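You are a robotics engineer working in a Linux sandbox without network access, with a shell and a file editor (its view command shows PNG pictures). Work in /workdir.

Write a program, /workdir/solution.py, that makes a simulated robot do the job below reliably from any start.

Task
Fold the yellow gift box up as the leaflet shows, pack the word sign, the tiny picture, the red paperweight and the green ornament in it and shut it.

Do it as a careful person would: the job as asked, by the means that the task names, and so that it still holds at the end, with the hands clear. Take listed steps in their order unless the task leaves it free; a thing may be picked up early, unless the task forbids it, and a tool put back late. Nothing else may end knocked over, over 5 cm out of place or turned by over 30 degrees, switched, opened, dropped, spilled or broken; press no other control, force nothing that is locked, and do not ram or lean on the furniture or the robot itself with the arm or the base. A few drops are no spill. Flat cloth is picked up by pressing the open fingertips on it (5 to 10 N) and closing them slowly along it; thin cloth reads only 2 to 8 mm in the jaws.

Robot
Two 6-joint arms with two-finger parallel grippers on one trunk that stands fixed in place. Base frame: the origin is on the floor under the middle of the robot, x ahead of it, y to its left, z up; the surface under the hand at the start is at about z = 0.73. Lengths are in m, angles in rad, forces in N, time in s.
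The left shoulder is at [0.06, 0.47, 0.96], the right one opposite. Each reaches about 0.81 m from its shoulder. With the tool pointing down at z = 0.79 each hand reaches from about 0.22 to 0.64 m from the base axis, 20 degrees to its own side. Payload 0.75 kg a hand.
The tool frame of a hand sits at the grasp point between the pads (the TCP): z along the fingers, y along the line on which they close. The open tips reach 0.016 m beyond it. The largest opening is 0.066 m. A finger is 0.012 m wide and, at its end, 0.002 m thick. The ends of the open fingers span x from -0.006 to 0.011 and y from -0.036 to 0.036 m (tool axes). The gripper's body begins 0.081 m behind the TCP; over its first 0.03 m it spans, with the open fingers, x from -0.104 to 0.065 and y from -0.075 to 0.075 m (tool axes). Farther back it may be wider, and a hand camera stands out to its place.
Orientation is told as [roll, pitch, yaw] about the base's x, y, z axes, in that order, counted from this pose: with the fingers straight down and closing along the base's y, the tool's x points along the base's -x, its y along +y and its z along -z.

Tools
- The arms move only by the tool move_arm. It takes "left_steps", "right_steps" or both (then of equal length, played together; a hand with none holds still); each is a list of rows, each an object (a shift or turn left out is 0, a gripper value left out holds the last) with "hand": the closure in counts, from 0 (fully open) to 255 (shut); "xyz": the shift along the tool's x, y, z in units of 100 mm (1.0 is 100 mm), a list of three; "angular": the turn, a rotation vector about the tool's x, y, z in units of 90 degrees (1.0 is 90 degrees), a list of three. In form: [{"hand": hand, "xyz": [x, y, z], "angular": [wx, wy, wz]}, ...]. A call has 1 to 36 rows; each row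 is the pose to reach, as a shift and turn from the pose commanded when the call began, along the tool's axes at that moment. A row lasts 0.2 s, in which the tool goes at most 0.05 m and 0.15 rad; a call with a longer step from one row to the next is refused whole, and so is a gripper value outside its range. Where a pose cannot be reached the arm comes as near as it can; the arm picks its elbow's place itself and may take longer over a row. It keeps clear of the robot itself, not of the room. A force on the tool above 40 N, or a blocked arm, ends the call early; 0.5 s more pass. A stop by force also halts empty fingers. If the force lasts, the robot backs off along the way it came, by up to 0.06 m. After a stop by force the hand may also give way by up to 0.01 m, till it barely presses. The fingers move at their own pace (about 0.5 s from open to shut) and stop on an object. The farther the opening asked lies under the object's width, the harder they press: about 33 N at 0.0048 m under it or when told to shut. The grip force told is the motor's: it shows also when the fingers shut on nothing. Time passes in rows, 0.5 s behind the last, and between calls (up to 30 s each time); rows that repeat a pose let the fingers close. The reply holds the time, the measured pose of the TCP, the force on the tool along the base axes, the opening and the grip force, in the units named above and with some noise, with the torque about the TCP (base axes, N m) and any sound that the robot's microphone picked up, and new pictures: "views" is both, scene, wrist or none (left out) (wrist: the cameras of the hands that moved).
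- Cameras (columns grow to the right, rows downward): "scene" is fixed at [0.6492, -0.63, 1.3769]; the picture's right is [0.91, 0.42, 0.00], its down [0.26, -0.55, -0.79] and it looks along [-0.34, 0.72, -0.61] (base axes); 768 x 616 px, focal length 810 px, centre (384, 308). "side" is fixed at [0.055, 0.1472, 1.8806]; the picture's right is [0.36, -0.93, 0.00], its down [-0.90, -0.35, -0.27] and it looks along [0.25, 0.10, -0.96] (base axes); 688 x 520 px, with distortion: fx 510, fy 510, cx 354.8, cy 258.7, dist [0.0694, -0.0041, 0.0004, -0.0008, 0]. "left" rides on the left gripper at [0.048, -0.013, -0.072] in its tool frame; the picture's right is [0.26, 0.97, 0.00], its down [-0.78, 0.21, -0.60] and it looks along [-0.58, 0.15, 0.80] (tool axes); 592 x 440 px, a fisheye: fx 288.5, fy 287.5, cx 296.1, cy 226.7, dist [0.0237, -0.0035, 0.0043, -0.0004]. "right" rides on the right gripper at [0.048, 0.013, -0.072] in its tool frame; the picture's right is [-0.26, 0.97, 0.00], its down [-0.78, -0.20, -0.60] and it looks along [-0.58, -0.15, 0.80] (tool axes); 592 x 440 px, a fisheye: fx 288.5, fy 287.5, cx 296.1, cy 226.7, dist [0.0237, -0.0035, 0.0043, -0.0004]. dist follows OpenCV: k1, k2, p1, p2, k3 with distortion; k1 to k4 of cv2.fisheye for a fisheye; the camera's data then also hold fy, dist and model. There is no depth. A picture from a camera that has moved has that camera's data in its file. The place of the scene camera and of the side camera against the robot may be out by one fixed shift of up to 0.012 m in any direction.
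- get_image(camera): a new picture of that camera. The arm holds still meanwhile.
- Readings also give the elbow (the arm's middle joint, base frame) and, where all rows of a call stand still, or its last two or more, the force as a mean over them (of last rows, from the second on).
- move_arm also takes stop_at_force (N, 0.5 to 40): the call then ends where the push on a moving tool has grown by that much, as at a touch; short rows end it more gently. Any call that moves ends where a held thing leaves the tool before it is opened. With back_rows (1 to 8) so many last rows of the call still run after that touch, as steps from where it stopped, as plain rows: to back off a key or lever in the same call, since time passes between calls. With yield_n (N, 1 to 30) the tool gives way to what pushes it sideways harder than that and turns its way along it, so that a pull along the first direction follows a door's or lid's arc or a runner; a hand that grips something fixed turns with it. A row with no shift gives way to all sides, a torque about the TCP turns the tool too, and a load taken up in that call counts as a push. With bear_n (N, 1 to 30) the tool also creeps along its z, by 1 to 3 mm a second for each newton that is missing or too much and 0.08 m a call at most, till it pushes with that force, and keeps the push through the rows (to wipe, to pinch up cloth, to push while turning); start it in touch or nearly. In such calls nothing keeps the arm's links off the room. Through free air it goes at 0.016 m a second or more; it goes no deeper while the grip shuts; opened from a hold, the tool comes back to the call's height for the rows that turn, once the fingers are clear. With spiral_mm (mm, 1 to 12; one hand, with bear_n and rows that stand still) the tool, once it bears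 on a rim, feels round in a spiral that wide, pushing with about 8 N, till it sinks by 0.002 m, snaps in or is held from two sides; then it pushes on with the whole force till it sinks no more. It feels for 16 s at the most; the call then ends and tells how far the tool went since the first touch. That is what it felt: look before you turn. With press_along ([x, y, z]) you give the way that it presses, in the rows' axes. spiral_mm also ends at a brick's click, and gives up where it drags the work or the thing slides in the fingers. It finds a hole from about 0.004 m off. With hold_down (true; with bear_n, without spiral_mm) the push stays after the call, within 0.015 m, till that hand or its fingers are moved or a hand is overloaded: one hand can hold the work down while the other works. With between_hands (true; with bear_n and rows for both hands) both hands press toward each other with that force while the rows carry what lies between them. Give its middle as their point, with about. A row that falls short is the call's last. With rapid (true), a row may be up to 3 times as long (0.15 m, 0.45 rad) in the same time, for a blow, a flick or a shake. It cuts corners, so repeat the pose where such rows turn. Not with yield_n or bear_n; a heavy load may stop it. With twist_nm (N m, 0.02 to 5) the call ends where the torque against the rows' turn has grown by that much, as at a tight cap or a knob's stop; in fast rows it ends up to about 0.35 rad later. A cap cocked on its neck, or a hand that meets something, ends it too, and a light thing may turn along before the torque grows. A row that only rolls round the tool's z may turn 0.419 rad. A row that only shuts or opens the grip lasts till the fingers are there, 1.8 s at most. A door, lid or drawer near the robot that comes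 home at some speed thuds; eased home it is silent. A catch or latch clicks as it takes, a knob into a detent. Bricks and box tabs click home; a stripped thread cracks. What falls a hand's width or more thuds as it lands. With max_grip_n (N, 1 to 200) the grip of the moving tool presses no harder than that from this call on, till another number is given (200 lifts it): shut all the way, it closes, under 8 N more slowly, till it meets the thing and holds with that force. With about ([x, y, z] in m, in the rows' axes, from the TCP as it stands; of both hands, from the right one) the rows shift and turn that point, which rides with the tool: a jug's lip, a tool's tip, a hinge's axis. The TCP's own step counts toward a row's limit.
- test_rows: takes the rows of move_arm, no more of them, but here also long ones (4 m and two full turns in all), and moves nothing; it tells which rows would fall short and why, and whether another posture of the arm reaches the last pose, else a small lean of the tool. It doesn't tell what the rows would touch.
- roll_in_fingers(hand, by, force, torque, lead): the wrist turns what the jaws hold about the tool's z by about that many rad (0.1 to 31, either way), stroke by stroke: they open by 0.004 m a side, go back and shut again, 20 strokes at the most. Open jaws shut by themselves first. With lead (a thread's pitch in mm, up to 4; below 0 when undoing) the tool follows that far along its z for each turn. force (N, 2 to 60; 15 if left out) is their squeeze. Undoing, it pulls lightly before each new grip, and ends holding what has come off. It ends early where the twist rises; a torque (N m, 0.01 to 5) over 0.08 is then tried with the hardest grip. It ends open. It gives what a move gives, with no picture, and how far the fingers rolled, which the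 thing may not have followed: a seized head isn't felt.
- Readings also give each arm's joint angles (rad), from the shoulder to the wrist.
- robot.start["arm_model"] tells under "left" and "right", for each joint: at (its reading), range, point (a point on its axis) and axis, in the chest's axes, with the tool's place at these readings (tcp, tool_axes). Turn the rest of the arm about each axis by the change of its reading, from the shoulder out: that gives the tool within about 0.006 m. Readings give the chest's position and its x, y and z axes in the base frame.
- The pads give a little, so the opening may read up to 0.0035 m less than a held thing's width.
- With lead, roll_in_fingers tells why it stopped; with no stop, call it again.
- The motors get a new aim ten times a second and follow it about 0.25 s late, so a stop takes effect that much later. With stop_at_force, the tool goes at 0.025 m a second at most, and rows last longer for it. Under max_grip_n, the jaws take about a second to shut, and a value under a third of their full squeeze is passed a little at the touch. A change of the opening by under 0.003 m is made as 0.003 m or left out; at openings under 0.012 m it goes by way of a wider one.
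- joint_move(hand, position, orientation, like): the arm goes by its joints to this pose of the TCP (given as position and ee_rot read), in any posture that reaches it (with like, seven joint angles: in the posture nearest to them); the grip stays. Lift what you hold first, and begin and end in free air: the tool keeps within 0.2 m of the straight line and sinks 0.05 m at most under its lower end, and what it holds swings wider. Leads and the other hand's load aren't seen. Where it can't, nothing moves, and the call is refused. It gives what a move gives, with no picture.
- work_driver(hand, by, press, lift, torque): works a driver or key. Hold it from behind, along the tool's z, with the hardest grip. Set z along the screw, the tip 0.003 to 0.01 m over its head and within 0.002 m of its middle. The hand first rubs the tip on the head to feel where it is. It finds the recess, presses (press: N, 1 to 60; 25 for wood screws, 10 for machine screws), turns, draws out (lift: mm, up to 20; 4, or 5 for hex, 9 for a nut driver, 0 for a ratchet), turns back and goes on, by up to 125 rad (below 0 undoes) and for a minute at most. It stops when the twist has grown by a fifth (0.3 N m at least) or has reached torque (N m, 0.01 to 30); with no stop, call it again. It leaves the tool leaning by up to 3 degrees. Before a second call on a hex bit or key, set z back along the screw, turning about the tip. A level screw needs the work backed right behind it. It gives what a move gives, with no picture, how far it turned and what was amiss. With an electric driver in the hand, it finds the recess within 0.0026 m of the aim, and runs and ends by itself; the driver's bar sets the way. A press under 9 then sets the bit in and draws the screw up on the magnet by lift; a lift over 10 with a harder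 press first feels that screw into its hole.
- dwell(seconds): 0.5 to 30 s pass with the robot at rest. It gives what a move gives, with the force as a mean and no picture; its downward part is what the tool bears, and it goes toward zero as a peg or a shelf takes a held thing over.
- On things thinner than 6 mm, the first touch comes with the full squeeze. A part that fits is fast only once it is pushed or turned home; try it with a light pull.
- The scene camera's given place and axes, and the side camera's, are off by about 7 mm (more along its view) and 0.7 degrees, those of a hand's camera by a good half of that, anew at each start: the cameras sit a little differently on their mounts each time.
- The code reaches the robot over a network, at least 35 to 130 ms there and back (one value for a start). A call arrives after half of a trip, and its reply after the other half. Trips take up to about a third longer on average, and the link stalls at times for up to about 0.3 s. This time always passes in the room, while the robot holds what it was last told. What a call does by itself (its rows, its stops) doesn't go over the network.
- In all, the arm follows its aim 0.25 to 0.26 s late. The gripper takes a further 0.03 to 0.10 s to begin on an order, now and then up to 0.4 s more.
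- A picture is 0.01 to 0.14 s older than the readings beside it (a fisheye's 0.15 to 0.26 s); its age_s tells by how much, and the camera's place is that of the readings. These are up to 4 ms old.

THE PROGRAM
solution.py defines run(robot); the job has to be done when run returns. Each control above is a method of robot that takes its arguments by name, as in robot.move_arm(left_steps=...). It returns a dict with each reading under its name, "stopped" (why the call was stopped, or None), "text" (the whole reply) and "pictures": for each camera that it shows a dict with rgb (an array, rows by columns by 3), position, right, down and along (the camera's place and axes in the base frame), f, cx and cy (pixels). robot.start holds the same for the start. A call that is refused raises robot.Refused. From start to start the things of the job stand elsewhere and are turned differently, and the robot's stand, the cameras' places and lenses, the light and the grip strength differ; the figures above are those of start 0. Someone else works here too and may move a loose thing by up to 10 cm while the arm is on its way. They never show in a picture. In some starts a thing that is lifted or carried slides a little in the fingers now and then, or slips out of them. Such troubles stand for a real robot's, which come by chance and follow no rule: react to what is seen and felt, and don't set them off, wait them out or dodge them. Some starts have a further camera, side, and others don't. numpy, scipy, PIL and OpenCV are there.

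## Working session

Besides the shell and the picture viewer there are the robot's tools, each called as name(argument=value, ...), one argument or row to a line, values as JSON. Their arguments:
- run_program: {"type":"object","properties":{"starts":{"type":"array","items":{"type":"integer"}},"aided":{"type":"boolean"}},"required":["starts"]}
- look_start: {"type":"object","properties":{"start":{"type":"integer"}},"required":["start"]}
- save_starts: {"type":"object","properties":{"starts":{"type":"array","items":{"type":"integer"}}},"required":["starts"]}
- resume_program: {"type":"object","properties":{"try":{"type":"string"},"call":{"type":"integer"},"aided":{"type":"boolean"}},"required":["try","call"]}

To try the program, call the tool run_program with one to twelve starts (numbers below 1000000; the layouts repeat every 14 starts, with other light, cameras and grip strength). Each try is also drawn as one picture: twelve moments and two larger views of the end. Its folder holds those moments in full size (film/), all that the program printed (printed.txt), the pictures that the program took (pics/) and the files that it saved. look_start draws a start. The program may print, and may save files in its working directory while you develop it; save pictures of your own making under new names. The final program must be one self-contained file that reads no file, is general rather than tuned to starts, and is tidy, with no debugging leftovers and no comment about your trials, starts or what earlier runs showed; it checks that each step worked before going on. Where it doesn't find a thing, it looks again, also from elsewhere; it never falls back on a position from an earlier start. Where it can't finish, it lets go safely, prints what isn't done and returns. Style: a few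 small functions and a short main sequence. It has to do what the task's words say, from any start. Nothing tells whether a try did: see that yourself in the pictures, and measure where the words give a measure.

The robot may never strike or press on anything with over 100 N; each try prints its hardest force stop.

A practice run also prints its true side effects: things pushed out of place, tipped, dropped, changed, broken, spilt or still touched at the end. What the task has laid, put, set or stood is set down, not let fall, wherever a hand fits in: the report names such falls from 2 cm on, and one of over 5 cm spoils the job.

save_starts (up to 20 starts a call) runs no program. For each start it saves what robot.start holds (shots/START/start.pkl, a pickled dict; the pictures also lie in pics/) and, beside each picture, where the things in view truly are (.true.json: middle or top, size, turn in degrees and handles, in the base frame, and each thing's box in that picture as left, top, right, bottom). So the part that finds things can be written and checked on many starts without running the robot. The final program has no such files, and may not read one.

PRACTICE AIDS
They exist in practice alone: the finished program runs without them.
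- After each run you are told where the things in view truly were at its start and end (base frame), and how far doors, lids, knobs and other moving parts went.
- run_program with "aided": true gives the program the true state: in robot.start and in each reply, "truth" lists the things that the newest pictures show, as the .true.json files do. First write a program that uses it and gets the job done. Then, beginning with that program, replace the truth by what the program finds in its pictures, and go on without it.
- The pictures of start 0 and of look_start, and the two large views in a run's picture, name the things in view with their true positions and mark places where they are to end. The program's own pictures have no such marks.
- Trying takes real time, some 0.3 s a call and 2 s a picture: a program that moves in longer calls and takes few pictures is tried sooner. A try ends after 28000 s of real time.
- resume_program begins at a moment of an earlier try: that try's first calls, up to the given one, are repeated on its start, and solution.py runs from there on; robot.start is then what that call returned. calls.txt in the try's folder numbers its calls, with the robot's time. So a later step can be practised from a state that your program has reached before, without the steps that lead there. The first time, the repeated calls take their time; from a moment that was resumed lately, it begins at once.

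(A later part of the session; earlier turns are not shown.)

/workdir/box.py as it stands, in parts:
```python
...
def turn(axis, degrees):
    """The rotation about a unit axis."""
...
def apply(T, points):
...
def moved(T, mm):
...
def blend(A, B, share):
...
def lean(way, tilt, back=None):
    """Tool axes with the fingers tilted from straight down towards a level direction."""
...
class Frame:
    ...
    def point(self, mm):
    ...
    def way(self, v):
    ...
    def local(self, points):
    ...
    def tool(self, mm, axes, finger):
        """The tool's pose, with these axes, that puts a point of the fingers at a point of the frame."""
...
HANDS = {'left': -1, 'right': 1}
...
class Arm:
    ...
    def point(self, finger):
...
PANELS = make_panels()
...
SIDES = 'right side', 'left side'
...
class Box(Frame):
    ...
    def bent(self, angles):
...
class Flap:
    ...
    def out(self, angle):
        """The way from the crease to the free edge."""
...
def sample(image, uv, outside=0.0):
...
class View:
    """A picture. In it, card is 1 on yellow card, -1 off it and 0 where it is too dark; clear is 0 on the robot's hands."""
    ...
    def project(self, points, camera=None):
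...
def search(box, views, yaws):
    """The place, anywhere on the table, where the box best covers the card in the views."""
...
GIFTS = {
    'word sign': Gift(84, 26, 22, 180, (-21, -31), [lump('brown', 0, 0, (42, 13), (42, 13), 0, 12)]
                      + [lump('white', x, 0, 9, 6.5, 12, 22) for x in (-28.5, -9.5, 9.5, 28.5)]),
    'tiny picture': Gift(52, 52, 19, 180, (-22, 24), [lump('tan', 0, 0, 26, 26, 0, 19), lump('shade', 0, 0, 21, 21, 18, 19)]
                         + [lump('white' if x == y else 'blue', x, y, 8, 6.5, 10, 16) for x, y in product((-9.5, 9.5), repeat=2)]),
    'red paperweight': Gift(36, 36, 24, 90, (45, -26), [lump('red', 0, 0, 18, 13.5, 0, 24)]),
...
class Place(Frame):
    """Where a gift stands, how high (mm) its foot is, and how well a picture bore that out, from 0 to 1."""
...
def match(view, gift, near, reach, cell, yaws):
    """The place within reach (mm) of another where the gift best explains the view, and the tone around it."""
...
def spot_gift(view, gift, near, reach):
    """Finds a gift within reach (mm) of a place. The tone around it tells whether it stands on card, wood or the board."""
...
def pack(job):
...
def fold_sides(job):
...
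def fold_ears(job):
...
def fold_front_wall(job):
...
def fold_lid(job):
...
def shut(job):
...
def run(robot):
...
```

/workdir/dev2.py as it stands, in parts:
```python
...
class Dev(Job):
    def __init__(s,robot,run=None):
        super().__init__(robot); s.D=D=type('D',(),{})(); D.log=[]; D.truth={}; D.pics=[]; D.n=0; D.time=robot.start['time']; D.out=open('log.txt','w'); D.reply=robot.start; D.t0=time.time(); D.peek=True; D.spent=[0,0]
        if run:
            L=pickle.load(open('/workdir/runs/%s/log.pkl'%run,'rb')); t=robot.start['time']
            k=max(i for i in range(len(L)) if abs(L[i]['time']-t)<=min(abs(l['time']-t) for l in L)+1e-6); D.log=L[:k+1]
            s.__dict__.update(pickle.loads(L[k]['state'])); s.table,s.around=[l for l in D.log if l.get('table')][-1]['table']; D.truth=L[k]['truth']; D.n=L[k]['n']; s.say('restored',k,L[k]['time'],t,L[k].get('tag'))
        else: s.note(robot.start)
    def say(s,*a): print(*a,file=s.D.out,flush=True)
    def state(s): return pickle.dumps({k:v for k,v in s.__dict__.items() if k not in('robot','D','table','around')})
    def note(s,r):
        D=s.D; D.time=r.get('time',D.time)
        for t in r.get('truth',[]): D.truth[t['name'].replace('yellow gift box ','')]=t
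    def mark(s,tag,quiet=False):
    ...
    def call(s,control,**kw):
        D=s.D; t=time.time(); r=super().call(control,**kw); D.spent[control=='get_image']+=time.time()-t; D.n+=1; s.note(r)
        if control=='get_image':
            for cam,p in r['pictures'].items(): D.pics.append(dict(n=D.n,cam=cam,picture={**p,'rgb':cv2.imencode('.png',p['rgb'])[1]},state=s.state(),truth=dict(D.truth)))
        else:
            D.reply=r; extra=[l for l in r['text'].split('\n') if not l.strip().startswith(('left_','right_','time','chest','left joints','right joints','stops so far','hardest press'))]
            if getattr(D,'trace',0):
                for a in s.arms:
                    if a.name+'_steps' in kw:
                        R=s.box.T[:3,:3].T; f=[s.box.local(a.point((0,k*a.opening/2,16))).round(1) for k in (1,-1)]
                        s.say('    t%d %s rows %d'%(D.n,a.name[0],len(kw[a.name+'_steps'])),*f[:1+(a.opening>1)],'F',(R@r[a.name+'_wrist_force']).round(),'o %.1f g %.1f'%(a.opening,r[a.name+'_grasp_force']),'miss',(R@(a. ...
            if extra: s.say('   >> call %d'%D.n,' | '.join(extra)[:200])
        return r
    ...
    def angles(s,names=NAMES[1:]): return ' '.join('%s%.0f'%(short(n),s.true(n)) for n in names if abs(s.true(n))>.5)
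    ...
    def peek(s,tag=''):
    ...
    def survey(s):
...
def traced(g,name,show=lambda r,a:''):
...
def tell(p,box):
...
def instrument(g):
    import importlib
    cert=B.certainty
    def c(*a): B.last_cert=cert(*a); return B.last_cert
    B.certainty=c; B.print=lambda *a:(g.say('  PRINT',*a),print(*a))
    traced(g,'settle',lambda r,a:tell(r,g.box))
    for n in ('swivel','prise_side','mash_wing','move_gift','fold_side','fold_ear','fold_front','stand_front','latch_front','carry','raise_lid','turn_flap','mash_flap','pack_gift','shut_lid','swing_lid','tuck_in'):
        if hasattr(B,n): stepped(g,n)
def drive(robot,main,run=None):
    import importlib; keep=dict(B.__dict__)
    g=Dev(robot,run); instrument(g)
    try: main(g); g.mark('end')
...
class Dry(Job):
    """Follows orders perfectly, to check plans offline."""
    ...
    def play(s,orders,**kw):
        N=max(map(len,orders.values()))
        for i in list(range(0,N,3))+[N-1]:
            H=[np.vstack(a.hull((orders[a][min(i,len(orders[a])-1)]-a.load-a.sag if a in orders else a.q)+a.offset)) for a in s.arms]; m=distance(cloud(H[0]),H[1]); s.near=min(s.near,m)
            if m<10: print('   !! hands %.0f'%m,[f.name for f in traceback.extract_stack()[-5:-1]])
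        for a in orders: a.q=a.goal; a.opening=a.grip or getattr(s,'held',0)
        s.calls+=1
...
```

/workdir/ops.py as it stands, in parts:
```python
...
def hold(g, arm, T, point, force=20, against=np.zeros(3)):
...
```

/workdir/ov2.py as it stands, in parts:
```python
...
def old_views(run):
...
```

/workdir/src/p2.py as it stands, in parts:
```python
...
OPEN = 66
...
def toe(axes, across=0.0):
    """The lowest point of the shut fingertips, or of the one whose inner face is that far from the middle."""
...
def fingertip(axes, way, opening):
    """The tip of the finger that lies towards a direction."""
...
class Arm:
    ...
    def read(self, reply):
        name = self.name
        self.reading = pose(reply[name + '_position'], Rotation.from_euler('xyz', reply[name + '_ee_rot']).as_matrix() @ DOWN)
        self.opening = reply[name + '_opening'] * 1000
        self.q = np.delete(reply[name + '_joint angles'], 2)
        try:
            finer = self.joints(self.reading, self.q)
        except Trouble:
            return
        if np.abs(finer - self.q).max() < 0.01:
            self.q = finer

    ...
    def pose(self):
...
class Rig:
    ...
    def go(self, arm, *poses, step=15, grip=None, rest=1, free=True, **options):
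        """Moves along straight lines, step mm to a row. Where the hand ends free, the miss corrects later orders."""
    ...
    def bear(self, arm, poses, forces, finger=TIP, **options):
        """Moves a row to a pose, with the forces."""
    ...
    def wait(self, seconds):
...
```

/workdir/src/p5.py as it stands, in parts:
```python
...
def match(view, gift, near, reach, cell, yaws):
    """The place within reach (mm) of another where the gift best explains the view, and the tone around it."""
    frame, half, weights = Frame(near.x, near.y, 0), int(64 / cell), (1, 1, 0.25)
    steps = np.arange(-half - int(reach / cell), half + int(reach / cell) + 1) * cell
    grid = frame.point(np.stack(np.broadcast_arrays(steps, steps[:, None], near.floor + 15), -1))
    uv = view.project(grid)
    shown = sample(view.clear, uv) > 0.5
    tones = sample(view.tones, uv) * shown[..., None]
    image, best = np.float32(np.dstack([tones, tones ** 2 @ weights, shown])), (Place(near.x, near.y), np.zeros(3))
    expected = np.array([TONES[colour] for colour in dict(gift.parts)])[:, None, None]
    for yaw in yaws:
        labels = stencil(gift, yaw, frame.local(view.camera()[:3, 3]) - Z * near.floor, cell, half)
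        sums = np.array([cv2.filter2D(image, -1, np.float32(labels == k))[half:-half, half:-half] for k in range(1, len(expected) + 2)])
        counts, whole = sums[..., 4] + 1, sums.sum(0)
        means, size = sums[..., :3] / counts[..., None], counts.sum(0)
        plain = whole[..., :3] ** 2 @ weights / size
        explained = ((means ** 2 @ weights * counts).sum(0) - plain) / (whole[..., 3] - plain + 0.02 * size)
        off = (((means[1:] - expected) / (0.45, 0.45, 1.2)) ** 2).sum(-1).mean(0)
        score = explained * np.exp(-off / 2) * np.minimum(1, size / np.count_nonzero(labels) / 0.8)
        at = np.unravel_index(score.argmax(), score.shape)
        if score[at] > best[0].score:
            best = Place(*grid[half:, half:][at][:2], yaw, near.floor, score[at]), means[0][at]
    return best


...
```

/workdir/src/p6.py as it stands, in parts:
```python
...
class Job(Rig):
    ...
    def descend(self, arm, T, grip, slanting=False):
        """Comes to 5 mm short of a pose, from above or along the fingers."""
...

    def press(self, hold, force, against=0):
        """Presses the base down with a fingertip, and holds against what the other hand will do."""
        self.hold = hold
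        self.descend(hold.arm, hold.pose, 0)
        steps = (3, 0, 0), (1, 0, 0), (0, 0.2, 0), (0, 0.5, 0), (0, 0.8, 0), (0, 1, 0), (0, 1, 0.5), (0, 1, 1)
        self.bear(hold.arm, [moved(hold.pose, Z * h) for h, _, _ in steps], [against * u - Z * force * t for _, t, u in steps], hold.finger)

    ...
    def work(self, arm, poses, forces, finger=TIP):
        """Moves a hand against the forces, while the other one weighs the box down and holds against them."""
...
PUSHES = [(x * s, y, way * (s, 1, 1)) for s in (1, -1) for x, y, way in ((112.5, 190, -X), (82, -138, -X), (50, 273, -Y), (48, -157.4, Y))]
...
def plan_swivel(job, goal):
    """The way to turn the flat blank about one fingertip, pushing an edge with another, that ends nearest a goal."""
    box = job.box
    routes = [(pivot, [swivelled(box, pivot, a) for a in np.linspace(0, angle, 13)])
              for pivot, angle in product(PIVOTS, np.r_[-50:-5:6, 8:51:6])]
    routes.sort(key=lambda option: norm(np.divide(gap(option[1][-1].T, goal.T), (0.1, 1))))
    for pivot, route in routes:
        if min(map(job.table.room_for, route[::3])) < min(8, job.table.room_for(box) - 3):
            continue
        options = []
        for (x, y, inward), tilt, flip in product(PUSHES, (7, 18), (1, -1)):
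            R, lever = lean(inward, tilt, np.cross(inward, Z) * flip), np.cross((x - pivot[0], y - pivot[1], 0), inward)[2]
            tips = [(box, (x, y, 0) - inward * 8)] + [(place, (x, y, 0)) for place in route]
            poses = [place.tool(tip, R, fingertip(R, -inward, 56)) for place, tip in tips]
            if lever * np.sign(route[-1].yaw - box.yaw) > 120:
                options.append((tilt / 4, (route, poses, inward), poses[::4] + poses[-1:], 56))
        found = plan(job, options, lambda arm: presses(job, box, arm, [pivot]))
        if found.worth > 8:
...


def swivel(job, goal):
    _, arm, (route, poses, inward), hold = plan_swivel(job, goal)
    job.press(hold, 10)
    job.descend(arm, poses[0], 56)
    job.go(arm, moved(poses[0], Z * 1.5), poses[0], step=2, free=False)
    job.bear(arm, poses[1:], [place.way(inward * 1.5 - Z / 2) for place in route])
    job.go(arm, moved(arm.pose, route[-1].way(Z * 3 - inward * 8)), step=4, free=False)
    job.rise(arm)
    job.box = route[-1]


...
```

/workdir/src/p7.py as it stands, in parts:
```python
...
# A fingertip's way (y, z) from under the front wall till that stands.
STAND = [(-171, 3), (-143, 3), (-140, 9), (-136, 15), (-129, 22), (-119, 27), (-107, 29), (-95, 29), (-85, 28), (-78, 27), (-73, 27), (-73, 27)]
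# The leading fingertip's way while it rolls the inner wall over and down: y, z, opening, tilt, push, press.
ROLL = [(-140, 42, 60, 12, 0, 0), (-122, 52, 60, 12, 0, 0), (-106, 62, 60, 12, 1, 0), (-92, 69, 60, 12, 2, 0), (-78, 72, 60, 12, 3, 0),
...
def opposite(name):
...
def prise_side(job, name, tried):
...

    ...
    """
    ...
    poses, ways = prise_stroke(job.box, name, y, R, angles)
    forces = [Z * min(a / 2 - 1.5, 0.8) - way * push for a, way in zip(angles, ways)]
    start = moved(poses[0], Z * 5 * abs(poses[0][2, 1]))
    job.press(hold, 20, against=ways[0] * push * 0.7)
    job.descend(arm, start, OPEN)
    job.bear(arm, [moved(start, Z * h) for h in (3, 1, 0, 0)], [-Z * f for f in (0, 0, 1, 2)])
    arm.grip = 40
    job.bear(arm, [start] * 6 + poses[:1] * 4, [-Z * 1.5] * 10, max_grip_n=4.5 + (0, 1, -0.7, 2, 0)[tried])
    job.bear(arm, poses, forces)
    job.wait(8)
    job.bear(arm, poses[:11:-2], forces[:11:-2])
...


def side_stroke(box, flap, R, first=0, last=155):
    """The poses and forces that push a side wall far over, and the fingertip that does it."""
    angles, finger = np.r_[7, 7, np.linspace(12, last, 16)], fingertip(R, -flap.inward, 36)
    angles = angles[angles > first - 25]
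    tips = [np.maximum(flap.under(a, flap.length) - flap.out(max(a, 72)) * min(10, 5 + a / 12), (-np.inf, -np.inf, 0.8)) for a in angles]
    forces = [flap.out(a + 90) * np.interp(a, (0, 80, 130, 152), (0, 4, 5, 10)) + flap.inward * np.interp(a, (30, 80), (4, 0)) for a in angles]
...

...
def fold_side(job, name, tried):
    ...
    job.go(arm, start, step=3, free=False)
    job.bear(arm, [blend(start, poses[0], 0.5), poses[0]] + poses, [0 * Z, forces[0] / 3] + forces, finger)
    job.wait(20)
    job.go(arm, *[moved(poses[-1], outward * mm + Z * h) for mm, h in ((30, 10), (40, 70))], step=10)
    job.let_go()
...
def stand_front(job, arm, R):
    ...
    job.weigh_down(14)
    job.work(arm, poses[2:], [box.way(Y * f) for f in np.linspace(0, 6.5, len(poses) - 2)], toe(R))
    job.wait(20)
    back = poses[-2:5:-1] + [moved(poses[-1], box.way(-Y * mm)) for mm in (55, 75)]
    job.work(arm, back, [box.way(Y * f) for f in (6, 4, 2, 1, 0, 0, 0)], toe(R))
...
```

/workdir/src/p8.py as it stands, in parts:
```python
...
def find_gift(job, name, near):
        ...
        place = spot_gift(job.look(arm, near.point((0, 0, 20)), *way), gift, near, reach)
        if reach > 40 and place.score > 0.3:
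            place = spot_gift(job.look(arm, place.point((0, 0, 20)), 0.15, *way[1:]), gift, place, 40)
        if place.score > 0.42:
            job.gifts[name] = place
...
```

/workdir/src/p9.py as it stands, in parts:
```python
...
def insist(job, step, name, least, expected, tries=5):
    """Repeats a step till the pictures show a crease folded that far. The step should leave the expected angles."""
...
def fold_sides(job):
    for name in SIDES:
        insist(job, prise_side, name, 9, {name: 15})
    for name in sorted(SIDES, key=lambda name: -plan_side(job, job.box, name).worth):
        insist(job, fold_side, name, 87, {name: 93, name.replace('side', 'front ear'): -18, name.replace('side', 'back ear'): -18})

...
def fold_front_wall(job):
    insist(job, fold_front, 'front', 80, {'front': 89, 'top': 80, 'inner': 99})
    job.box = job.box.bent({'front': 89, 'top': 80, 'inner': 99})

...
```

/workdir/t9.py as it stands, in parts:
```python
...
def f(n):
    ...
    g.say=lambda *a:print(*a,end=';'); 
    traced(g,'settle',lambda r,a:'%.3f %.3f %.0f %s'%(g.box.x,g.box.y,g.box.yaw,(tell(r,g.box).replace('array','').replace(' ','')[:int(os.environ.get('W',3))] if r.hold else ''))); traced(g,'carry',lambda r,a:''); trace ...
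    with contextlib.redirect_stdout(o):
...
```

View /workdir/pics/m.png

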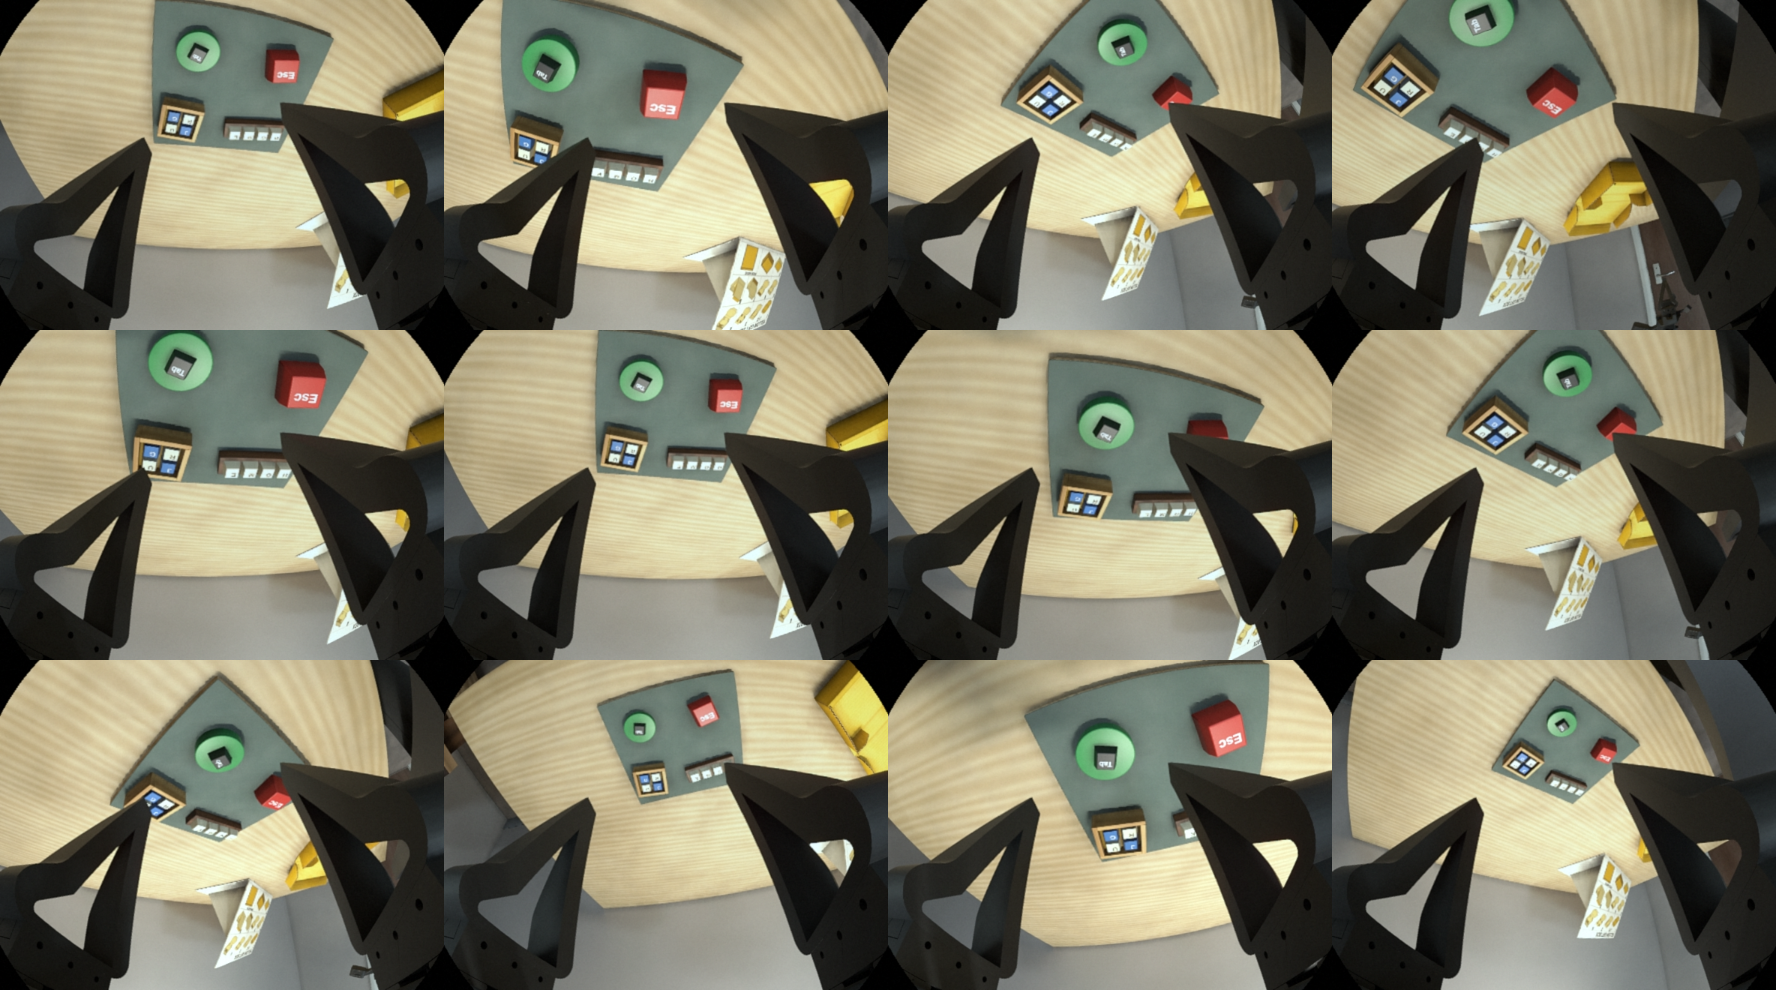

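```bash
cd /workdir && cat > t14.py <<'E'
from dev2 import *
def load(p):
    g=Dry(1); g.__dict__.update(pickle.loads(p['state'])); pic={**p['picture'],'rgb':cv2.imdecode(p['picture']['rgb'],1)}
    return g,View(pic,g.arms,getattr(g,p['cam'],None) if p['cam'] in HANDS else None)
if __name__=='__main__':
  P=pickle.load(open('runs/%s/pics.pkl'%sys.argv[1],'rb'))
  for p in eval('P[%s]'%sys.argv[2]):
    g,v=load(p); o='%d '%p['n']
    for name,gift in GIFTS.items():
        t=p['truth'].get(name)
        if not t: continue
        near=Place(*t['centre'][:2]); pl=spot_gift(v,gift,near,30)
        o+='| %s %.2f f%d d(%.0f %.0f) '%(name.split()[1][:4],pl.score,pl.floor,(pl.x-near.x)*1e3,(pl.y-near.y)*1e3)
        if name in('green ornament','red paperweight'):
            o+=str(sample(v.tones,v.project(pl.point([(14,0,21 if 'gr' in name else 33),(-10,-10,21 if 'gr' in name else 33)]))).mean(0).round(2))
    print(o)
E
OMP_NUM_THREADS=1 python3 t14.py 074_start5 -17::2; OMP_NUM_THREADS=1 python3 t14.py 068_start8 -5:-1 2>&1 | tail -4
```

```text
  File "/workdir/dev2.py", line 101, in __init__
    super().__init__(Stub(1)); s.box,s.table=pickle.load(open('/workdir/tables.pkl','rb'))[n]; s.around=s.table.tall+s.table.low; s.calls=0; s.heard='click'; s.near=60
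                                             ~~~~~~~~~~~~~~~~~~~~~~~~~~~~~~~~~~~~~~~~~~~~~^^^
KeyError: 1Traceback (most recent call last):
  File "/workdir/t14.py", line 8, in <module>
    g,v=load(p); o='%d '%p['n']
        ~~~~^^^
  File "/workdir/t14.py", line 3, in load
    g=Dry(1); g.__dict__.update(pickle.loads(p['state'])); pic={**p['picture'],'rgb':cv2.imdecode(p['picture']['rgb'],1)}
  File "/workdir/dev2.py", line 101, in __init__
    super().__init__(Stub(1)); s.box,s.table=pickle.load(open('/workdir/tables.pkl','rb'))[n]; s.around=s.table.tall+s.table.low; s.calls=0; s.heard='click'; s.near=60
                                             ~~~~~~~~~~~~~~~~~~~~~~~~~~~~~~~~~~~~~~~~~~~~~^^^
KeyError: 1
```

```bash
cd /workdir && sed -i 's/g=Dry(1);/g=Job(Stub(1));/' t14.py; OMP_NUM_THREADS=1 python3 t14.py 074_start5 -17::2; ls t1*.py; head -c 900 t8.py; python3 -c "
import pickle; print(sorted(pickle.load(open('/workdir/tables.pkl','rb'))))"
```

```text
710 | sign 0.48 f9 d(-6 -4) | pict 0.42 f9 d(-3 -5) | pape 0.55 f9 d(-7 -1) [ 0.5  -0.08 -0.54]| orna 0.39 f9 d(-8 -3) [-0.28 -0.28 -0.16]
714 | sign 0.49 f9 d(-7 -3) | pict 0.39 f9 d(-4 -3) | pape 0.47 f9 d(-6 -1) [ 0.47 -0.07 -0.49]| orna 0.34 f9 d(-8 -2) [-0.21 -0.24 -0.07]
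718 | sign 0.48 f9 d(-5 -3) | pict 0.41 f9 d(-2 -4) | pape 0.55 f9 d(-6 -1) [ 0.52 -0.07 -0.55]| orna 0.38 f9 d(-8 -2) [-0.27 -0.27 -0.15]
722 | sign 0.48 f9 d(-6 -4) | pict 0.37 f9 d(-1 -7) | pape 0.39 f9 d(-6 -3) [ 0.42 -0.06 -0.42]| orna 0.51 f9 d(-8 -4) [-0.36 -0.34 -0.44]
726 | sign 0.50 f9 d(-6 -5) | pict 0.35 f9 d(-4 -4) | pape 0.59 f9 d(-6 -1) [ 0.6  -0.08 -0.65]| orna 0.31 f9 d(-8 -3) [-0.17 -0.22 -0.11]
730 | sign 0.49 f9 d(-7 -3) | pict 0.39 f9 d(-4 -3) | pape 0.47 f9 d(-7 -1) [ 0.48 -0.07 -0.49]| orna 0.34 f9 d(-8 -2) [-0.22 -0.24 -0.08]
734 | sign 0.51 f9 d(-5 -3) | pict 0.37 f9 d(-4 -1) | pape 0.57 f9 d(-6 0) [ 0.58 -0.11 -0.96]| orna 0.40 f9 d(-8 -1) [-0.3  -0.3  -0.16]
738 | sign 0.44 f9 d(-7 -3) | pict 0.45 f9 d(-5 -4) | pape 0.30 f9 d(-6 -1) [ 0.36 -0.06 -0.39]| orna 0.42 f9 d(-8 -2) [-0.37 -0.34 -0.13]
742 | sign 0.50 f9 d(-5 -2) | pict 0.37 f9 d(-4 0) | pape 0.52 f9 d(-6 2) [ 0.63 -0.08 -0.6 ]| orna 0.28 f9 d(-7 1) [-0.22 -0.25 -0.06]
t10.py
t11.py
t12.py
t13.py
t14.py
from dev2 import *
from multiprocessing import Pool
def f(n):
    g=Dry(n); t=time.time()
    return n,[(h,tell(plan_side(g,g.box,h+' side'),g.box)) for h in HANDS],round(time.time()-t)
if __name__=='__main__':
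    for r in Pool(2).map(f,sorted(pickle.load(open('tables.pkl','rb')))): print(r)
[0, 2, 3, 4, 5, 6, 7, 8, 9, 10, 11, 13]
```

```bash
cd /workdir && grep -l spot_gift t*.py; cat t7.py | head -50
```

```text
t14.py
t9.py
from ov2 import *
ims=[]
for n in (4,13,8):
    V=[v for v in old_views('068_start%d'%n) if v.arm][:12]; arms=V[-1].arms; A={a.name:a for a in arms}
    for v in V: v.arm=A[v.arm.name]
    grid=ground(0.005); layers=[]
    for view in V:
        uv, rays = view.project(grid), apply(inv(view.camera()), grid)
        shown = (sample(view.clear, uv) > 0.5) & (rays[..., 2] > 0.42 * norm(rays, axis=-1))
        layers.append(np.ma.array(sample(view.tones, uv), mask=np.dstack([~shown] * 3)))
    red, blue, light = np.moveaxis(np.ma.median(np.ma.stack(layers), 0).filled(-9), -1, 0)
    f=lambda a:cv2.applyColorMap(np.uint8(np.clip(a,0,1)*255).T[::-1,::-1].copy(),cv2.COLORMAP_JET)
    ims+=[f((blue+.4)/.6),f((light+1.8)/2),V[7].picture['rgb'][:,:,::-1].copy()]
mont.mont(ims,'pics/m.png',3,500)
```

```bash
cd /workdir && cat ov2.py | head -40; grep -l "match(\|locate\|GIFTS" t*.py
```

```text
from box import *
import pickle, mont
np.set_printoptions(precision=3,suppress=True,linewidth=200)
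ST=pickle.load(open('/workdir/shots/1/start.pkl','rb'))
def old_views(run):
    out=[]
    for p in pickle.load(open('runs/%s/pics.pkl'%run,'rb')):
        for cam,pic in p['pictures'].items():
            arms=[Arm(n,p['reply']) for n in HANDS]
            for a in arms: a.offset,a.mount=p['arms'][a.name]['offset'],p['arms'][a.name]['mount']
            v=View(pic,arms,{a.name:a for a in arms}.get(cam)); v.rec=p; v.cam=cam; v.arms=arms; out.append(v)
    return out
def dots(v,box):
    im=v.picture['rgb'][:,:,::-1].copy(); im[v.clear<.5]//=2
    for p in v.edges(box)[1]: cv2.circle(im,tuple((p*8).round().astype(int).tolist()),8,(255,0,0),-1,cv2.LINE_AA,3)
    return im
t14.py
t9.py
```

```bash
cd /workdir && cat > t15.py <<'E'
"""Scores of the gift finder: at the true gift, and best elsewhere."""
from t14 import *
from ov2 import old_views
from multiprocessing import Pool
import box as B
def views(run):
    if run.startswith('06'):
        V=[v for v in old_views(run) if v.cam=='right'][-4:]
        return [(v,{k.replace('yellow gift box ',''):t for k,t in (v.rec['truth'].items() if isinstance(v.rec['truth'],dict) else [(t['name'],t) for t in v.rec['truth']])}) for v in V]
    P=pickle.load(open('runs/%s/pics.pkl'%run,'rb'))
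    return [(load(p)[1],p['truth']) for p in P[-17::3]]
def f(run):
    good={n:[] for n in GIFTS}; bad={n:[] for n in GIFTS}
    for v,truth in views(run):
        for name,gift in GIFTS.items():
            for other in GIFTS:
                if other not in truth: continue
                near=Place(*truth[other]['centre'][:2])
                if sample(v.clear,v.project(near.point((0,0,20)))[None])[0]<.5: continue
                pl=spot_gift(v,gift,near,20); (good if other==name else bad)[name].append(pl.score)
    return run+' '+' | '.join('%s %s x%.2f'%(n.split()[1][:4],' '.join('%.0f'%(100*s) for s in good[n]),max(bad[n]+[0])) for n in GIFTS)
if __name__=='__main__':
    for r in Pool(2).map(f,['068_start%d'%n for n in (3,5,7,8,9,11)]+['074_start5']): print(r)
E
time OMP_NUM_THREADS=1 python3 t15.py
```

```text
068_start3 sign 53 54 53 55 x0.23 | pict 52 53 56 52 x0.23 | pape 47 66 x0.06 | orna 59 59 54 x0.14
068_start5 sign 44 37 37 x0.16 | pict 44 50 44 42 x0.22 | pape 45 29 x0.06 | orna 41 56 x0.13
068_start7 sign 51 50 49 51 x0.19 | pict 49 46 53 48 x0.23 | pape 47 60 x0.06 | orna 57 56 48 x0.13
068_start8 sign 47 41 45 42 x0.17 | pict 47 49 51 45 x0.22 | pape 30 x0.07 | orna 57 51 x0.14
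068_start9 sign 45 38 41 43 x0.20 | pict 41 40 43 38 x0.21 | pape 30 59 x0.05 | orna 52 55 43 x0.12
068_start11 sign 52 48 49 47 x0.21 | pict 48 51 55 47 x0.23 | pape 45 x0.06 | orna 60 63 53 x0.14
074_start5 sign 48 48 49 51 x0.20 | pict 42 43 37 41 37 37 x0.20 | pape 55 35 39 55 57 49 x0.06 | orna 39 51 38 40 40 x0.13
real	3m30.752s
user	5m51.470s
sys	0m3.144s
```

```bash
cd /workdir
cat > ed.py <<'E'
def ed(f,*pairs):
    f='/workdir/'+f; s=open(f).read()
    for a,b in zip(pairs[::2],pairs[1::2]):
        assert s.count(a)==1,(f,s.count(a),a[:70])
        s=s.replace(a,b)
    open(f,'w').write(s)
E
python3 - <<'E'
from ed import ed
ed('src/p2.py',"""        self.opening = reply[name + '_opening'] * 1000
""","""        self.opening, self.force = reply[name + '_opening'] * 1000, norm(reply[name + '_wrist_force'])
""")
ed('src/p5.py',"""        off = (((means[1:] - expected) / (0.45, 0.45, 1.2)) ** 2).sum(-1).mean(0)
""","""        off = np.min([(((means[1:] - expected * depth) / (0.45, 0.45, 1.2)) ** 2).sum(-1).mean(0) for depth in (1, 0.6)], 0)
""")
ed('src/p6.py',"""    def press(self, hold""",'''    def skim(self, arm, T, grip, finger):
        """Touches the table at a pose and lifts the fingertip off it by a hair. Gives the shift (mm) that this takes."""
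        self.descend(arm, T, grip)
        self.bear(arm, [moved(T, Z * h) for h in (3, 1, 0, -1)], [-Z * f for f in (0, 0, 1, 2)], finger)
        floor = arm.point(finger)[2]
        for lift in np.arange(-0.8, 3, 0.4):
            self.bear(arm, [moved(T, Z * lift)], [0 * Z])
            if arm.point(finger)[2] > floor + 0.0004:
                break
        return Z * lift

    def press(self, hold''',
"""        for (x, y, inward), tilt, flip in product(PUSHES, (7, 18), (1, -1)):
            R, lever = lean(inward, tilt, np.cross(inward, Z) * flip), np.cross((x - pivot[0], y - pivot[1], 0), inward)[2]
            tips = [(box, (x, y, 0) - inward * 8)] + [(place, (x, y, 0)) for place in route]
            poses = [place.tool(tip, R, fingertip(R, -inward, 56)) for place, tip in tips]
            if lever * np.sign(route[-1].yaw - box.yaw) > 120:
                options.append((tilt / 4, (route, poses, inward), poses[::4] + poses[-1:], 56))
""","""        for (x, y, inward), tilt, spin in product(PUSHES, (30, 20), (0, 90, -90, 180)):
            R, lever = lean(-inward, tilt) @ turn(Z, spin), np.cross((x - pivot[0], y - pivot[1], 0), inward)[2]
            tips = [(box, (x, y, 0) - inward * 12)] + [(place, (x, y, 0) - inward * 2) for place in route]
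            poses = [place.tool(tip, R, toe(R)) for place, tip in tips]
            if lever * np.sign(route[-1].yaw - box.yaw) > 120:
                options.append(((30 - tilt) / 2, (route, poses, inward, toe(R)), poses[::4] + poses[-1:], 0))
""","""    _, arm, (route, poses, inward), hold = plan_swivel(job, goal)
    job.press(hold, 10)
    job.descend(arm, poses[0], 56)
    job.go(arm, moved(poses[0], Z * 1.5), poses[0], step=2, free=False)
    job.bear(arm, poses[1:], [place.way(inward * 1.5 - Z / 2) for place in route])
    job.go(arm, moved(arm.pose, route[-1].way(Z * 3 - inward * 8)), step=4, free=False)
""",'''    """Turns the flat blank towards a goal. The pushing fingertip trails its hand, so that it cannot dig into the table."""
    _, arm, (route, poses, inward, finger), hold = plan_swivel(job, goal)
    job.press(hold, 10)
    lift = job.skim(arm, poses[0], 0, finger)
    for T, place in zip(poses[1:], route):
        job.bear(arm, [moved(T, lift)], [place.way(inward * 2)], finger)
        lift = lift + Z * np.clip(0.7 - box_height(arm, finger) + (arm.force > 25), -0.7, 1) / 2
    job.go(arm, moved(arm.pose, route[-1].way(Z * 3 - inward * 8)), step=4, free=False)
'''.replace("box_height(arm, finger)","job.box.local(arm.point(finger))[2]"))
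ed('src/p7.py',"""STAND = [(-171, 3), (-143, 3), (-140, 9), (-136, 15), (-129, 22), (-119, 27), (-107, 29), (-95, 29), (-85, 28), (-78, 27), (-73, 27), (-73, 27)]
""","""STAND = [(-178, 3), (-151, 3), (-148, 12), (-142, 21), (-135, 29), (-127, 36), (-118, 42), (-108, 46), (-99, 44), (-93, 36), (-87, 29),
         (-79, 27), (-73, 27), (-73, 27)]
""","""    start = moved(poses[0], Z * 5 * abs(poses[0][2, 1]))
    job.press(hold, 20, against=ways[0] * push * 0.7)
    job.descend(arm, start, OPEN)
    job.bear(arm, [moved(start, Z * h) for h in (3, 1, 0, 0)], [-Z * f for f in (0, 0, 1, 2)])
    arm.grip = 40
    job.bear(arm, [start] * 6 + poses[:1] * 4, [-Z * 1.5] * 10, max_grip_n=4.5 + (0, 1, -0.7, 2, 0)[tried])
    job.bear(arm, poses, forces)
""","""    job.press(hold, 20, against=ways[0] * push * 0.5)
    lift = job.skim(arm, start, OPEN, fingertip(R, -PANELS[name].way, OPEN))
    poses, arm.grip = [moved(T, lift) for T in poses], 40
    job.bear(arm, [moved(start, lift)] * 10, [0 * Z] * 10, max_grip_n=4.5 + (0, 1, -0.7, 2, 0)[tried])
    job.bear(arm, poses, forces)
""","""    forces = [Z * min(a / 2 - 1.5, 0.8) - way * push for a, way in zip(angles, ways)]
""","""    forces = [Z * min(a, 0.8) - way * push for a, way in zip(angles, ways)]
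    start = poses[0] @ pose(0)
""","""    angles, finger = np.r_[7, 7, np.linspace(12, last, 16)], fingertip(R, -flap.inward, 36)
""","""    angles, finger = np.r_[7, 7, 12:135:10, 137:last + 1:4.5], fingertip(R, -flap.inward, 36)
""","(-np.inf, -np.inf, 0.8))","(-np.inf, -np.inf, 2.5))",
"""    job.bear(arm, [blend(start, poses[0], 0.5), poses[0]] + poses, [0 * Z, forces[0] / 3] + forces, finger)
    job.wait(20)
    job.go(arm, *[moved(poses[-1], outward""","""    job.bear(arm, [blend(start, poses[0], 0.5), poses[0]] + poses[:-5], [0 * Z, forces[0] / 3] + forces[:-5], finger)
    for T, force in zip(poses[-5:], forces[-5:]):
        if arm.force < 27:
            job.bear(arm, [T], [force], finger)
    job.wait(20)
    job.go(arm, *[moved(arm.pose, outward""",
"""    job.work(arm, poses[2:], [box.way(Y * f) for f in np.linspace(0, 6.5, len(poses) - 2)], toe(R))
""","""    job.work(arm, poses[2:], [box.way(Y * np.interp(y, (-150, -100, -73), (0, 2, 6.5))) for y, _ in STAND[2:]], toe(R))
""","back = poses[-2:5:-1] + [moved(poses[-1], box.way(-Y * mm)) for mm in (55, 75)]","back = [moved(poses[-1], box.way(-Y * mm)) for mm in (0, 5, 12, 22, 34, 55, 75)]")
ed('src/p7.py',"    start = poses[0] @ pose(0)\n","    start = moved(poses[0], Z * 5 * abs(poses[0][2, 1]))\n",
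"    poses, arm.grip = [moved(T, lift) for T in poses], 40\n    job.bear(arm, [moved(start, lift)] * 10,","    poses, arm.grip = [moved(T, lift) for T in poses], 40\n    job.bear(arm, [moved(start, lift)] * 6 + poses[:1] * 4,")
ed('src/p8.py',"if place.score > 0.42:","if place.score > 0.32:","reach > 40 and place.score > 0.3:","reach > 40 and place.score > 0.25:")
ed('src/p9.py',"insist(job, prise_side, name, 9, {name: 15})","insist(job, prise_side, name, 9, {name: 15, opposite(name): job.box.angles[opposite(name)]})",
"insist(job, fold_side, name, 87,","insist(job, fold_side, name, 84,",
"    job.box = job.box.bent({'front': 89, 'top': 80, 'inner': 99})","    job.box = job.box.bent({'front': 89, 'top': 80, 'inner': 99, 'left front ear': 90, 'right front ear': 90, **dict.fromkeys(SIDES, 88)})")
E
python3 build.py; grep -n "def prise_side" -A24 src/p7.py
```

```text
41:def prise_side(job, name, tried):
42-    """Holds a side down and opens the rest of the blank like a book, so that the side stays a little up afterwards.
43-
44-    The far edge is taken up by a finger that closes on it gently: by friction, or from below if it is off the table.
45-    """
46-    _, arm, (y, R, push), hold = settle(job, lambda box: plan_prise(job, box, name), STATIONS['sides'], 17)
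47-    angles = np.r_[0, 0, 0:3:0.3, 3:12, 12:24:1.5, 24:41:2]
48-    poses, ways = prise_stroke(job.box, name, y, R, angles)
49-    forces = [Z * min(a, 0.8) - way * push for a, way in zip(angles, ways)]
50-    start = moved(poses[0], Z * 5 * abs(poses[0][2, 1]))
51-    job.press(hold, 20, against=ways[0] * push * 0.5)
52-    lift = job.skim(arm, start, OPEN, fingertip(R, -PANELS[name].way, OPEN))
53-    poses, arm.grip = [moved(T, lift) for T in poses], 40
54-    job.bear(arm, [moved(start, lift)] * 6 + poses[:1] * 4, [0 * Z] * 10, max_grip_n=4.5 + (0, 1, -0.7, 2, 0)[tried])
55-    job.bear(arm, poses, forces)
56-    job.wait(8)
57-    job.bear(arm, poses[:11:-2], forces[:11:-2])
58-    job.go(arm, moved(arm.pose, ways[0] * 4), step=4, grip=OPEN, rest=2, free=False, max_grip_n=200)
59-    job.go(arm, moved(arm.pose, ways[0] * 15), step=8, rest=0)
60-    job.rise(arm, 50)
61-    job.let_go()
62-
63-
64-def side_stroke(box, flap, R, first=0, last=155):
65-    """The poses and forces that push a side wall far over, and the fingertip that does it."""
```

```bash
cd /workdir && python3 - <<'E'
from ed import ed
ed('dev2.py',"a.q=a.goal; a.opening=","a.force=0; a.q=a.goal; a.opening=")
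ed('t9.py',"traced(g,'swivel',lambda r,a:'')","traced(g,'plan_swivel',lambda r,a:'%.0f %s piv %s to %.3f %.3f %.0f push %s'%(r.worth,r.arm.name,g.box.local(apply(r.hold.pose,r.hold.finger/1000))[:2].round(),r.choice[0][-1].x,r.choice[0][-1].y,r.choice[0][-1].yaw,g.box.local(r.choice[1][0][:3,3]).round()))")
E
time OMP_NUM_THREADS=1 python3 t9.py "fold_sides(g)" "[0,2,3,4,6,9]"
```

```text
0:   plan_swivel 28 left piv [  0. -45.] to 0.347 0.104 -55 push [-118.  190.   15.]; 0.347 0.104 -55 29l; 0.347 0.104 -55 27r; 0.347 0.104 -55 26r; 0.347 0.104 -55 24l; calls 140 near 30 t 15
2:   plan_swivel 29 left piv [105. -45.] to 0.345 0.117 -55 push [-118.  190.   15.]; 0.345 0.117 -55 28l; 0.345 0.117 -55 25r; 0.345 0.117 -55 26r; 0.345 0.117 -55 24l; calls 140 near 32 t 11
3:   plan_swivel 29 left piv [105. -90.] to 0.349 0.115 -56 push [-118.  190.   15.]; 0.349 0.115 -56 28l; 0.349 0.115 -56 22r; 0.349 0.115 -56 26r; 0.349 0.115 -56 24l; calls 140 near 30 t 16
4:   plan_swivel 26 left piv [   0. -135.] to 0.348 0.115 -59 push [-118.  190.   15.]; 0.348 0.115 -59 28l; 0.348 0.115 -59 28r; 0.348 0.115 -59 26r; 0.348 0.115 -59 25l; calls 140 near 31 t 9
6:   plan_swivel 28 left piv [-50. -45.] to 0.346 0.118 -59 push [-118.  190.   15.]; 0.346 0.118 -59 28l; 0.346 0.118 -59 23r; 0.346 0.118 -59 26r; 0.346 0.118 -59 25l; calls 140 near 31 t 9
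9:   plan_swivel 19 left piv [-105.  -45.] to 0.372 0.094 -65 push [-122.  190.   17.]; 0.372 0.094 -65 29l; 0.372 0.094 -65 23r; 0.372 0.094 -65 26r; 0.372 0.094 -65 25l; calls 140 near 32 t 17
real	0m45.161s
user	1m17.768s
sys	0m0.300s
```

```bash
cd /workdir && python3 - <<'E'
from ed import ed
ed('dev2.py',"if getattr(D,'trace',0):","if 1:","s.say('    t%d %s rows %d'%(D.n,a.name[0],len(kw[a.name+'_steps'])),","print('%d %s r%d'%(D.n,a.name[0],len(kw[a.name+'_steps'])),",
"[:3,3])*1000).round(1))","[:3,3])*1000).round(1),file=D.tr,flush=True)",
"D.out=open('log.txt','w');","D.out=open('log.txt','w'); D.tr=open('trace.txt','w');",
"def say(s,*a): print(*a,file=s.D.out,flush=True)","def say(s,*a): print(*a,file=s.D.out,flush=True); print(*a,file=s.D.tr,flush=True)",
"    traced(g,'settle',lambda r,a:tell(r,g.box))\n","""    traced(g,'settle',lambda r,a:tell(r,g.box))
    def gift(r,a):
        p=g.gifts[a[1]]; t=g.D.truth.get(a[1]); l=g.box.local(p.point((0,0,0)))
        return '%s %.2f f%d err(%.0f %.0f) in box (%.0f %.0f %.0f) call %d'%(a[1],p.score,p.floor,(p.x-t['centre'][0])*1e3,(p.y-t['centre'][1])*1e3,l[0],l[1],p.yaw-g.box.yaw,g.D.n) if t else a[1]
    traced(g,'find_gift',gift)
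""")
E
cat > solution.py <<'E'
import sys; sys.path.insert(0,'/workdir')
from dev2 import *
def main(g):
    g.survey(); B.fold_sides(g); B.fold_ears(g); B.fold_front_wall(g); B.fold_lid(g); B.pack(g); B.shut(g); g.peek('end')
def run(robot): drive(robot,main)
E
cat > lg.py <<'E'
"""Compact view of logs: lg.py run starts [from-step]"""
import sys,re
run=sys.argv[1]
for k in sys.argv[2].split(','):
    print('--- start',k); out=''; on=len(sys.argv)<4
    for l in open('runs/%s_start%s/log.txt'%(run,k)):
        l=l.rstrip()
        if not on and sys.argv[3] in l and l.startswith('=='): on=True
        if not on: continue
        m=re.match(r'== (.*): call (\d+)',l)
        if m:
            n=m.group(1).strip(); n=re.sub(r'(left|right) (front |back )?(\w)\w+$',lambda x:(x.group(1)[0]+(x.group(2) or ' ')[0].strip()+x.group(3)).upper(),n)
            out+=(' ' if n in('carry','swivel','stand_front','latch_front','swing_lid','tuck_in') else '\n')+'%s@%s'%(n,m.group(2)); continue
        if l.startswith('  seen'):
            m=re.match(r'  seen (\S+) (\S+) (\S+) (\(.*?\))? ?(.*?) ?views (\d+) cert (\S+)',l); out+=' [%s%s c%s]'%(m.group(5),' v'+m.group(6) if m.group(6)!='2' else '',m.group(7)[2:])
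        elif l.startswith('  settle'): out+=' w'+''.join(l.split()[1:3])[:3]
        elif l.startswith('   held'): out+=' held('+' '.join(x for x in re.findall(r'[A-Z]+-?\d+',l) if int(re.search(r'-?\d+',x).group())>100 or x.startswith(('FW9','FW8','TK','LID','BW')) and abs(int(re.search(r'-?\d+',x).group()))>3)+')'
        elif 'PRINT' in l: pass
        elif 'TROUBLE' in l: out+=' !!'+l[10:75]
        else: out+=' '+l.strip()[:(110 if 'stopped' in l else 170)]
    print(out.strip())
E
```

```text
(no output)
```

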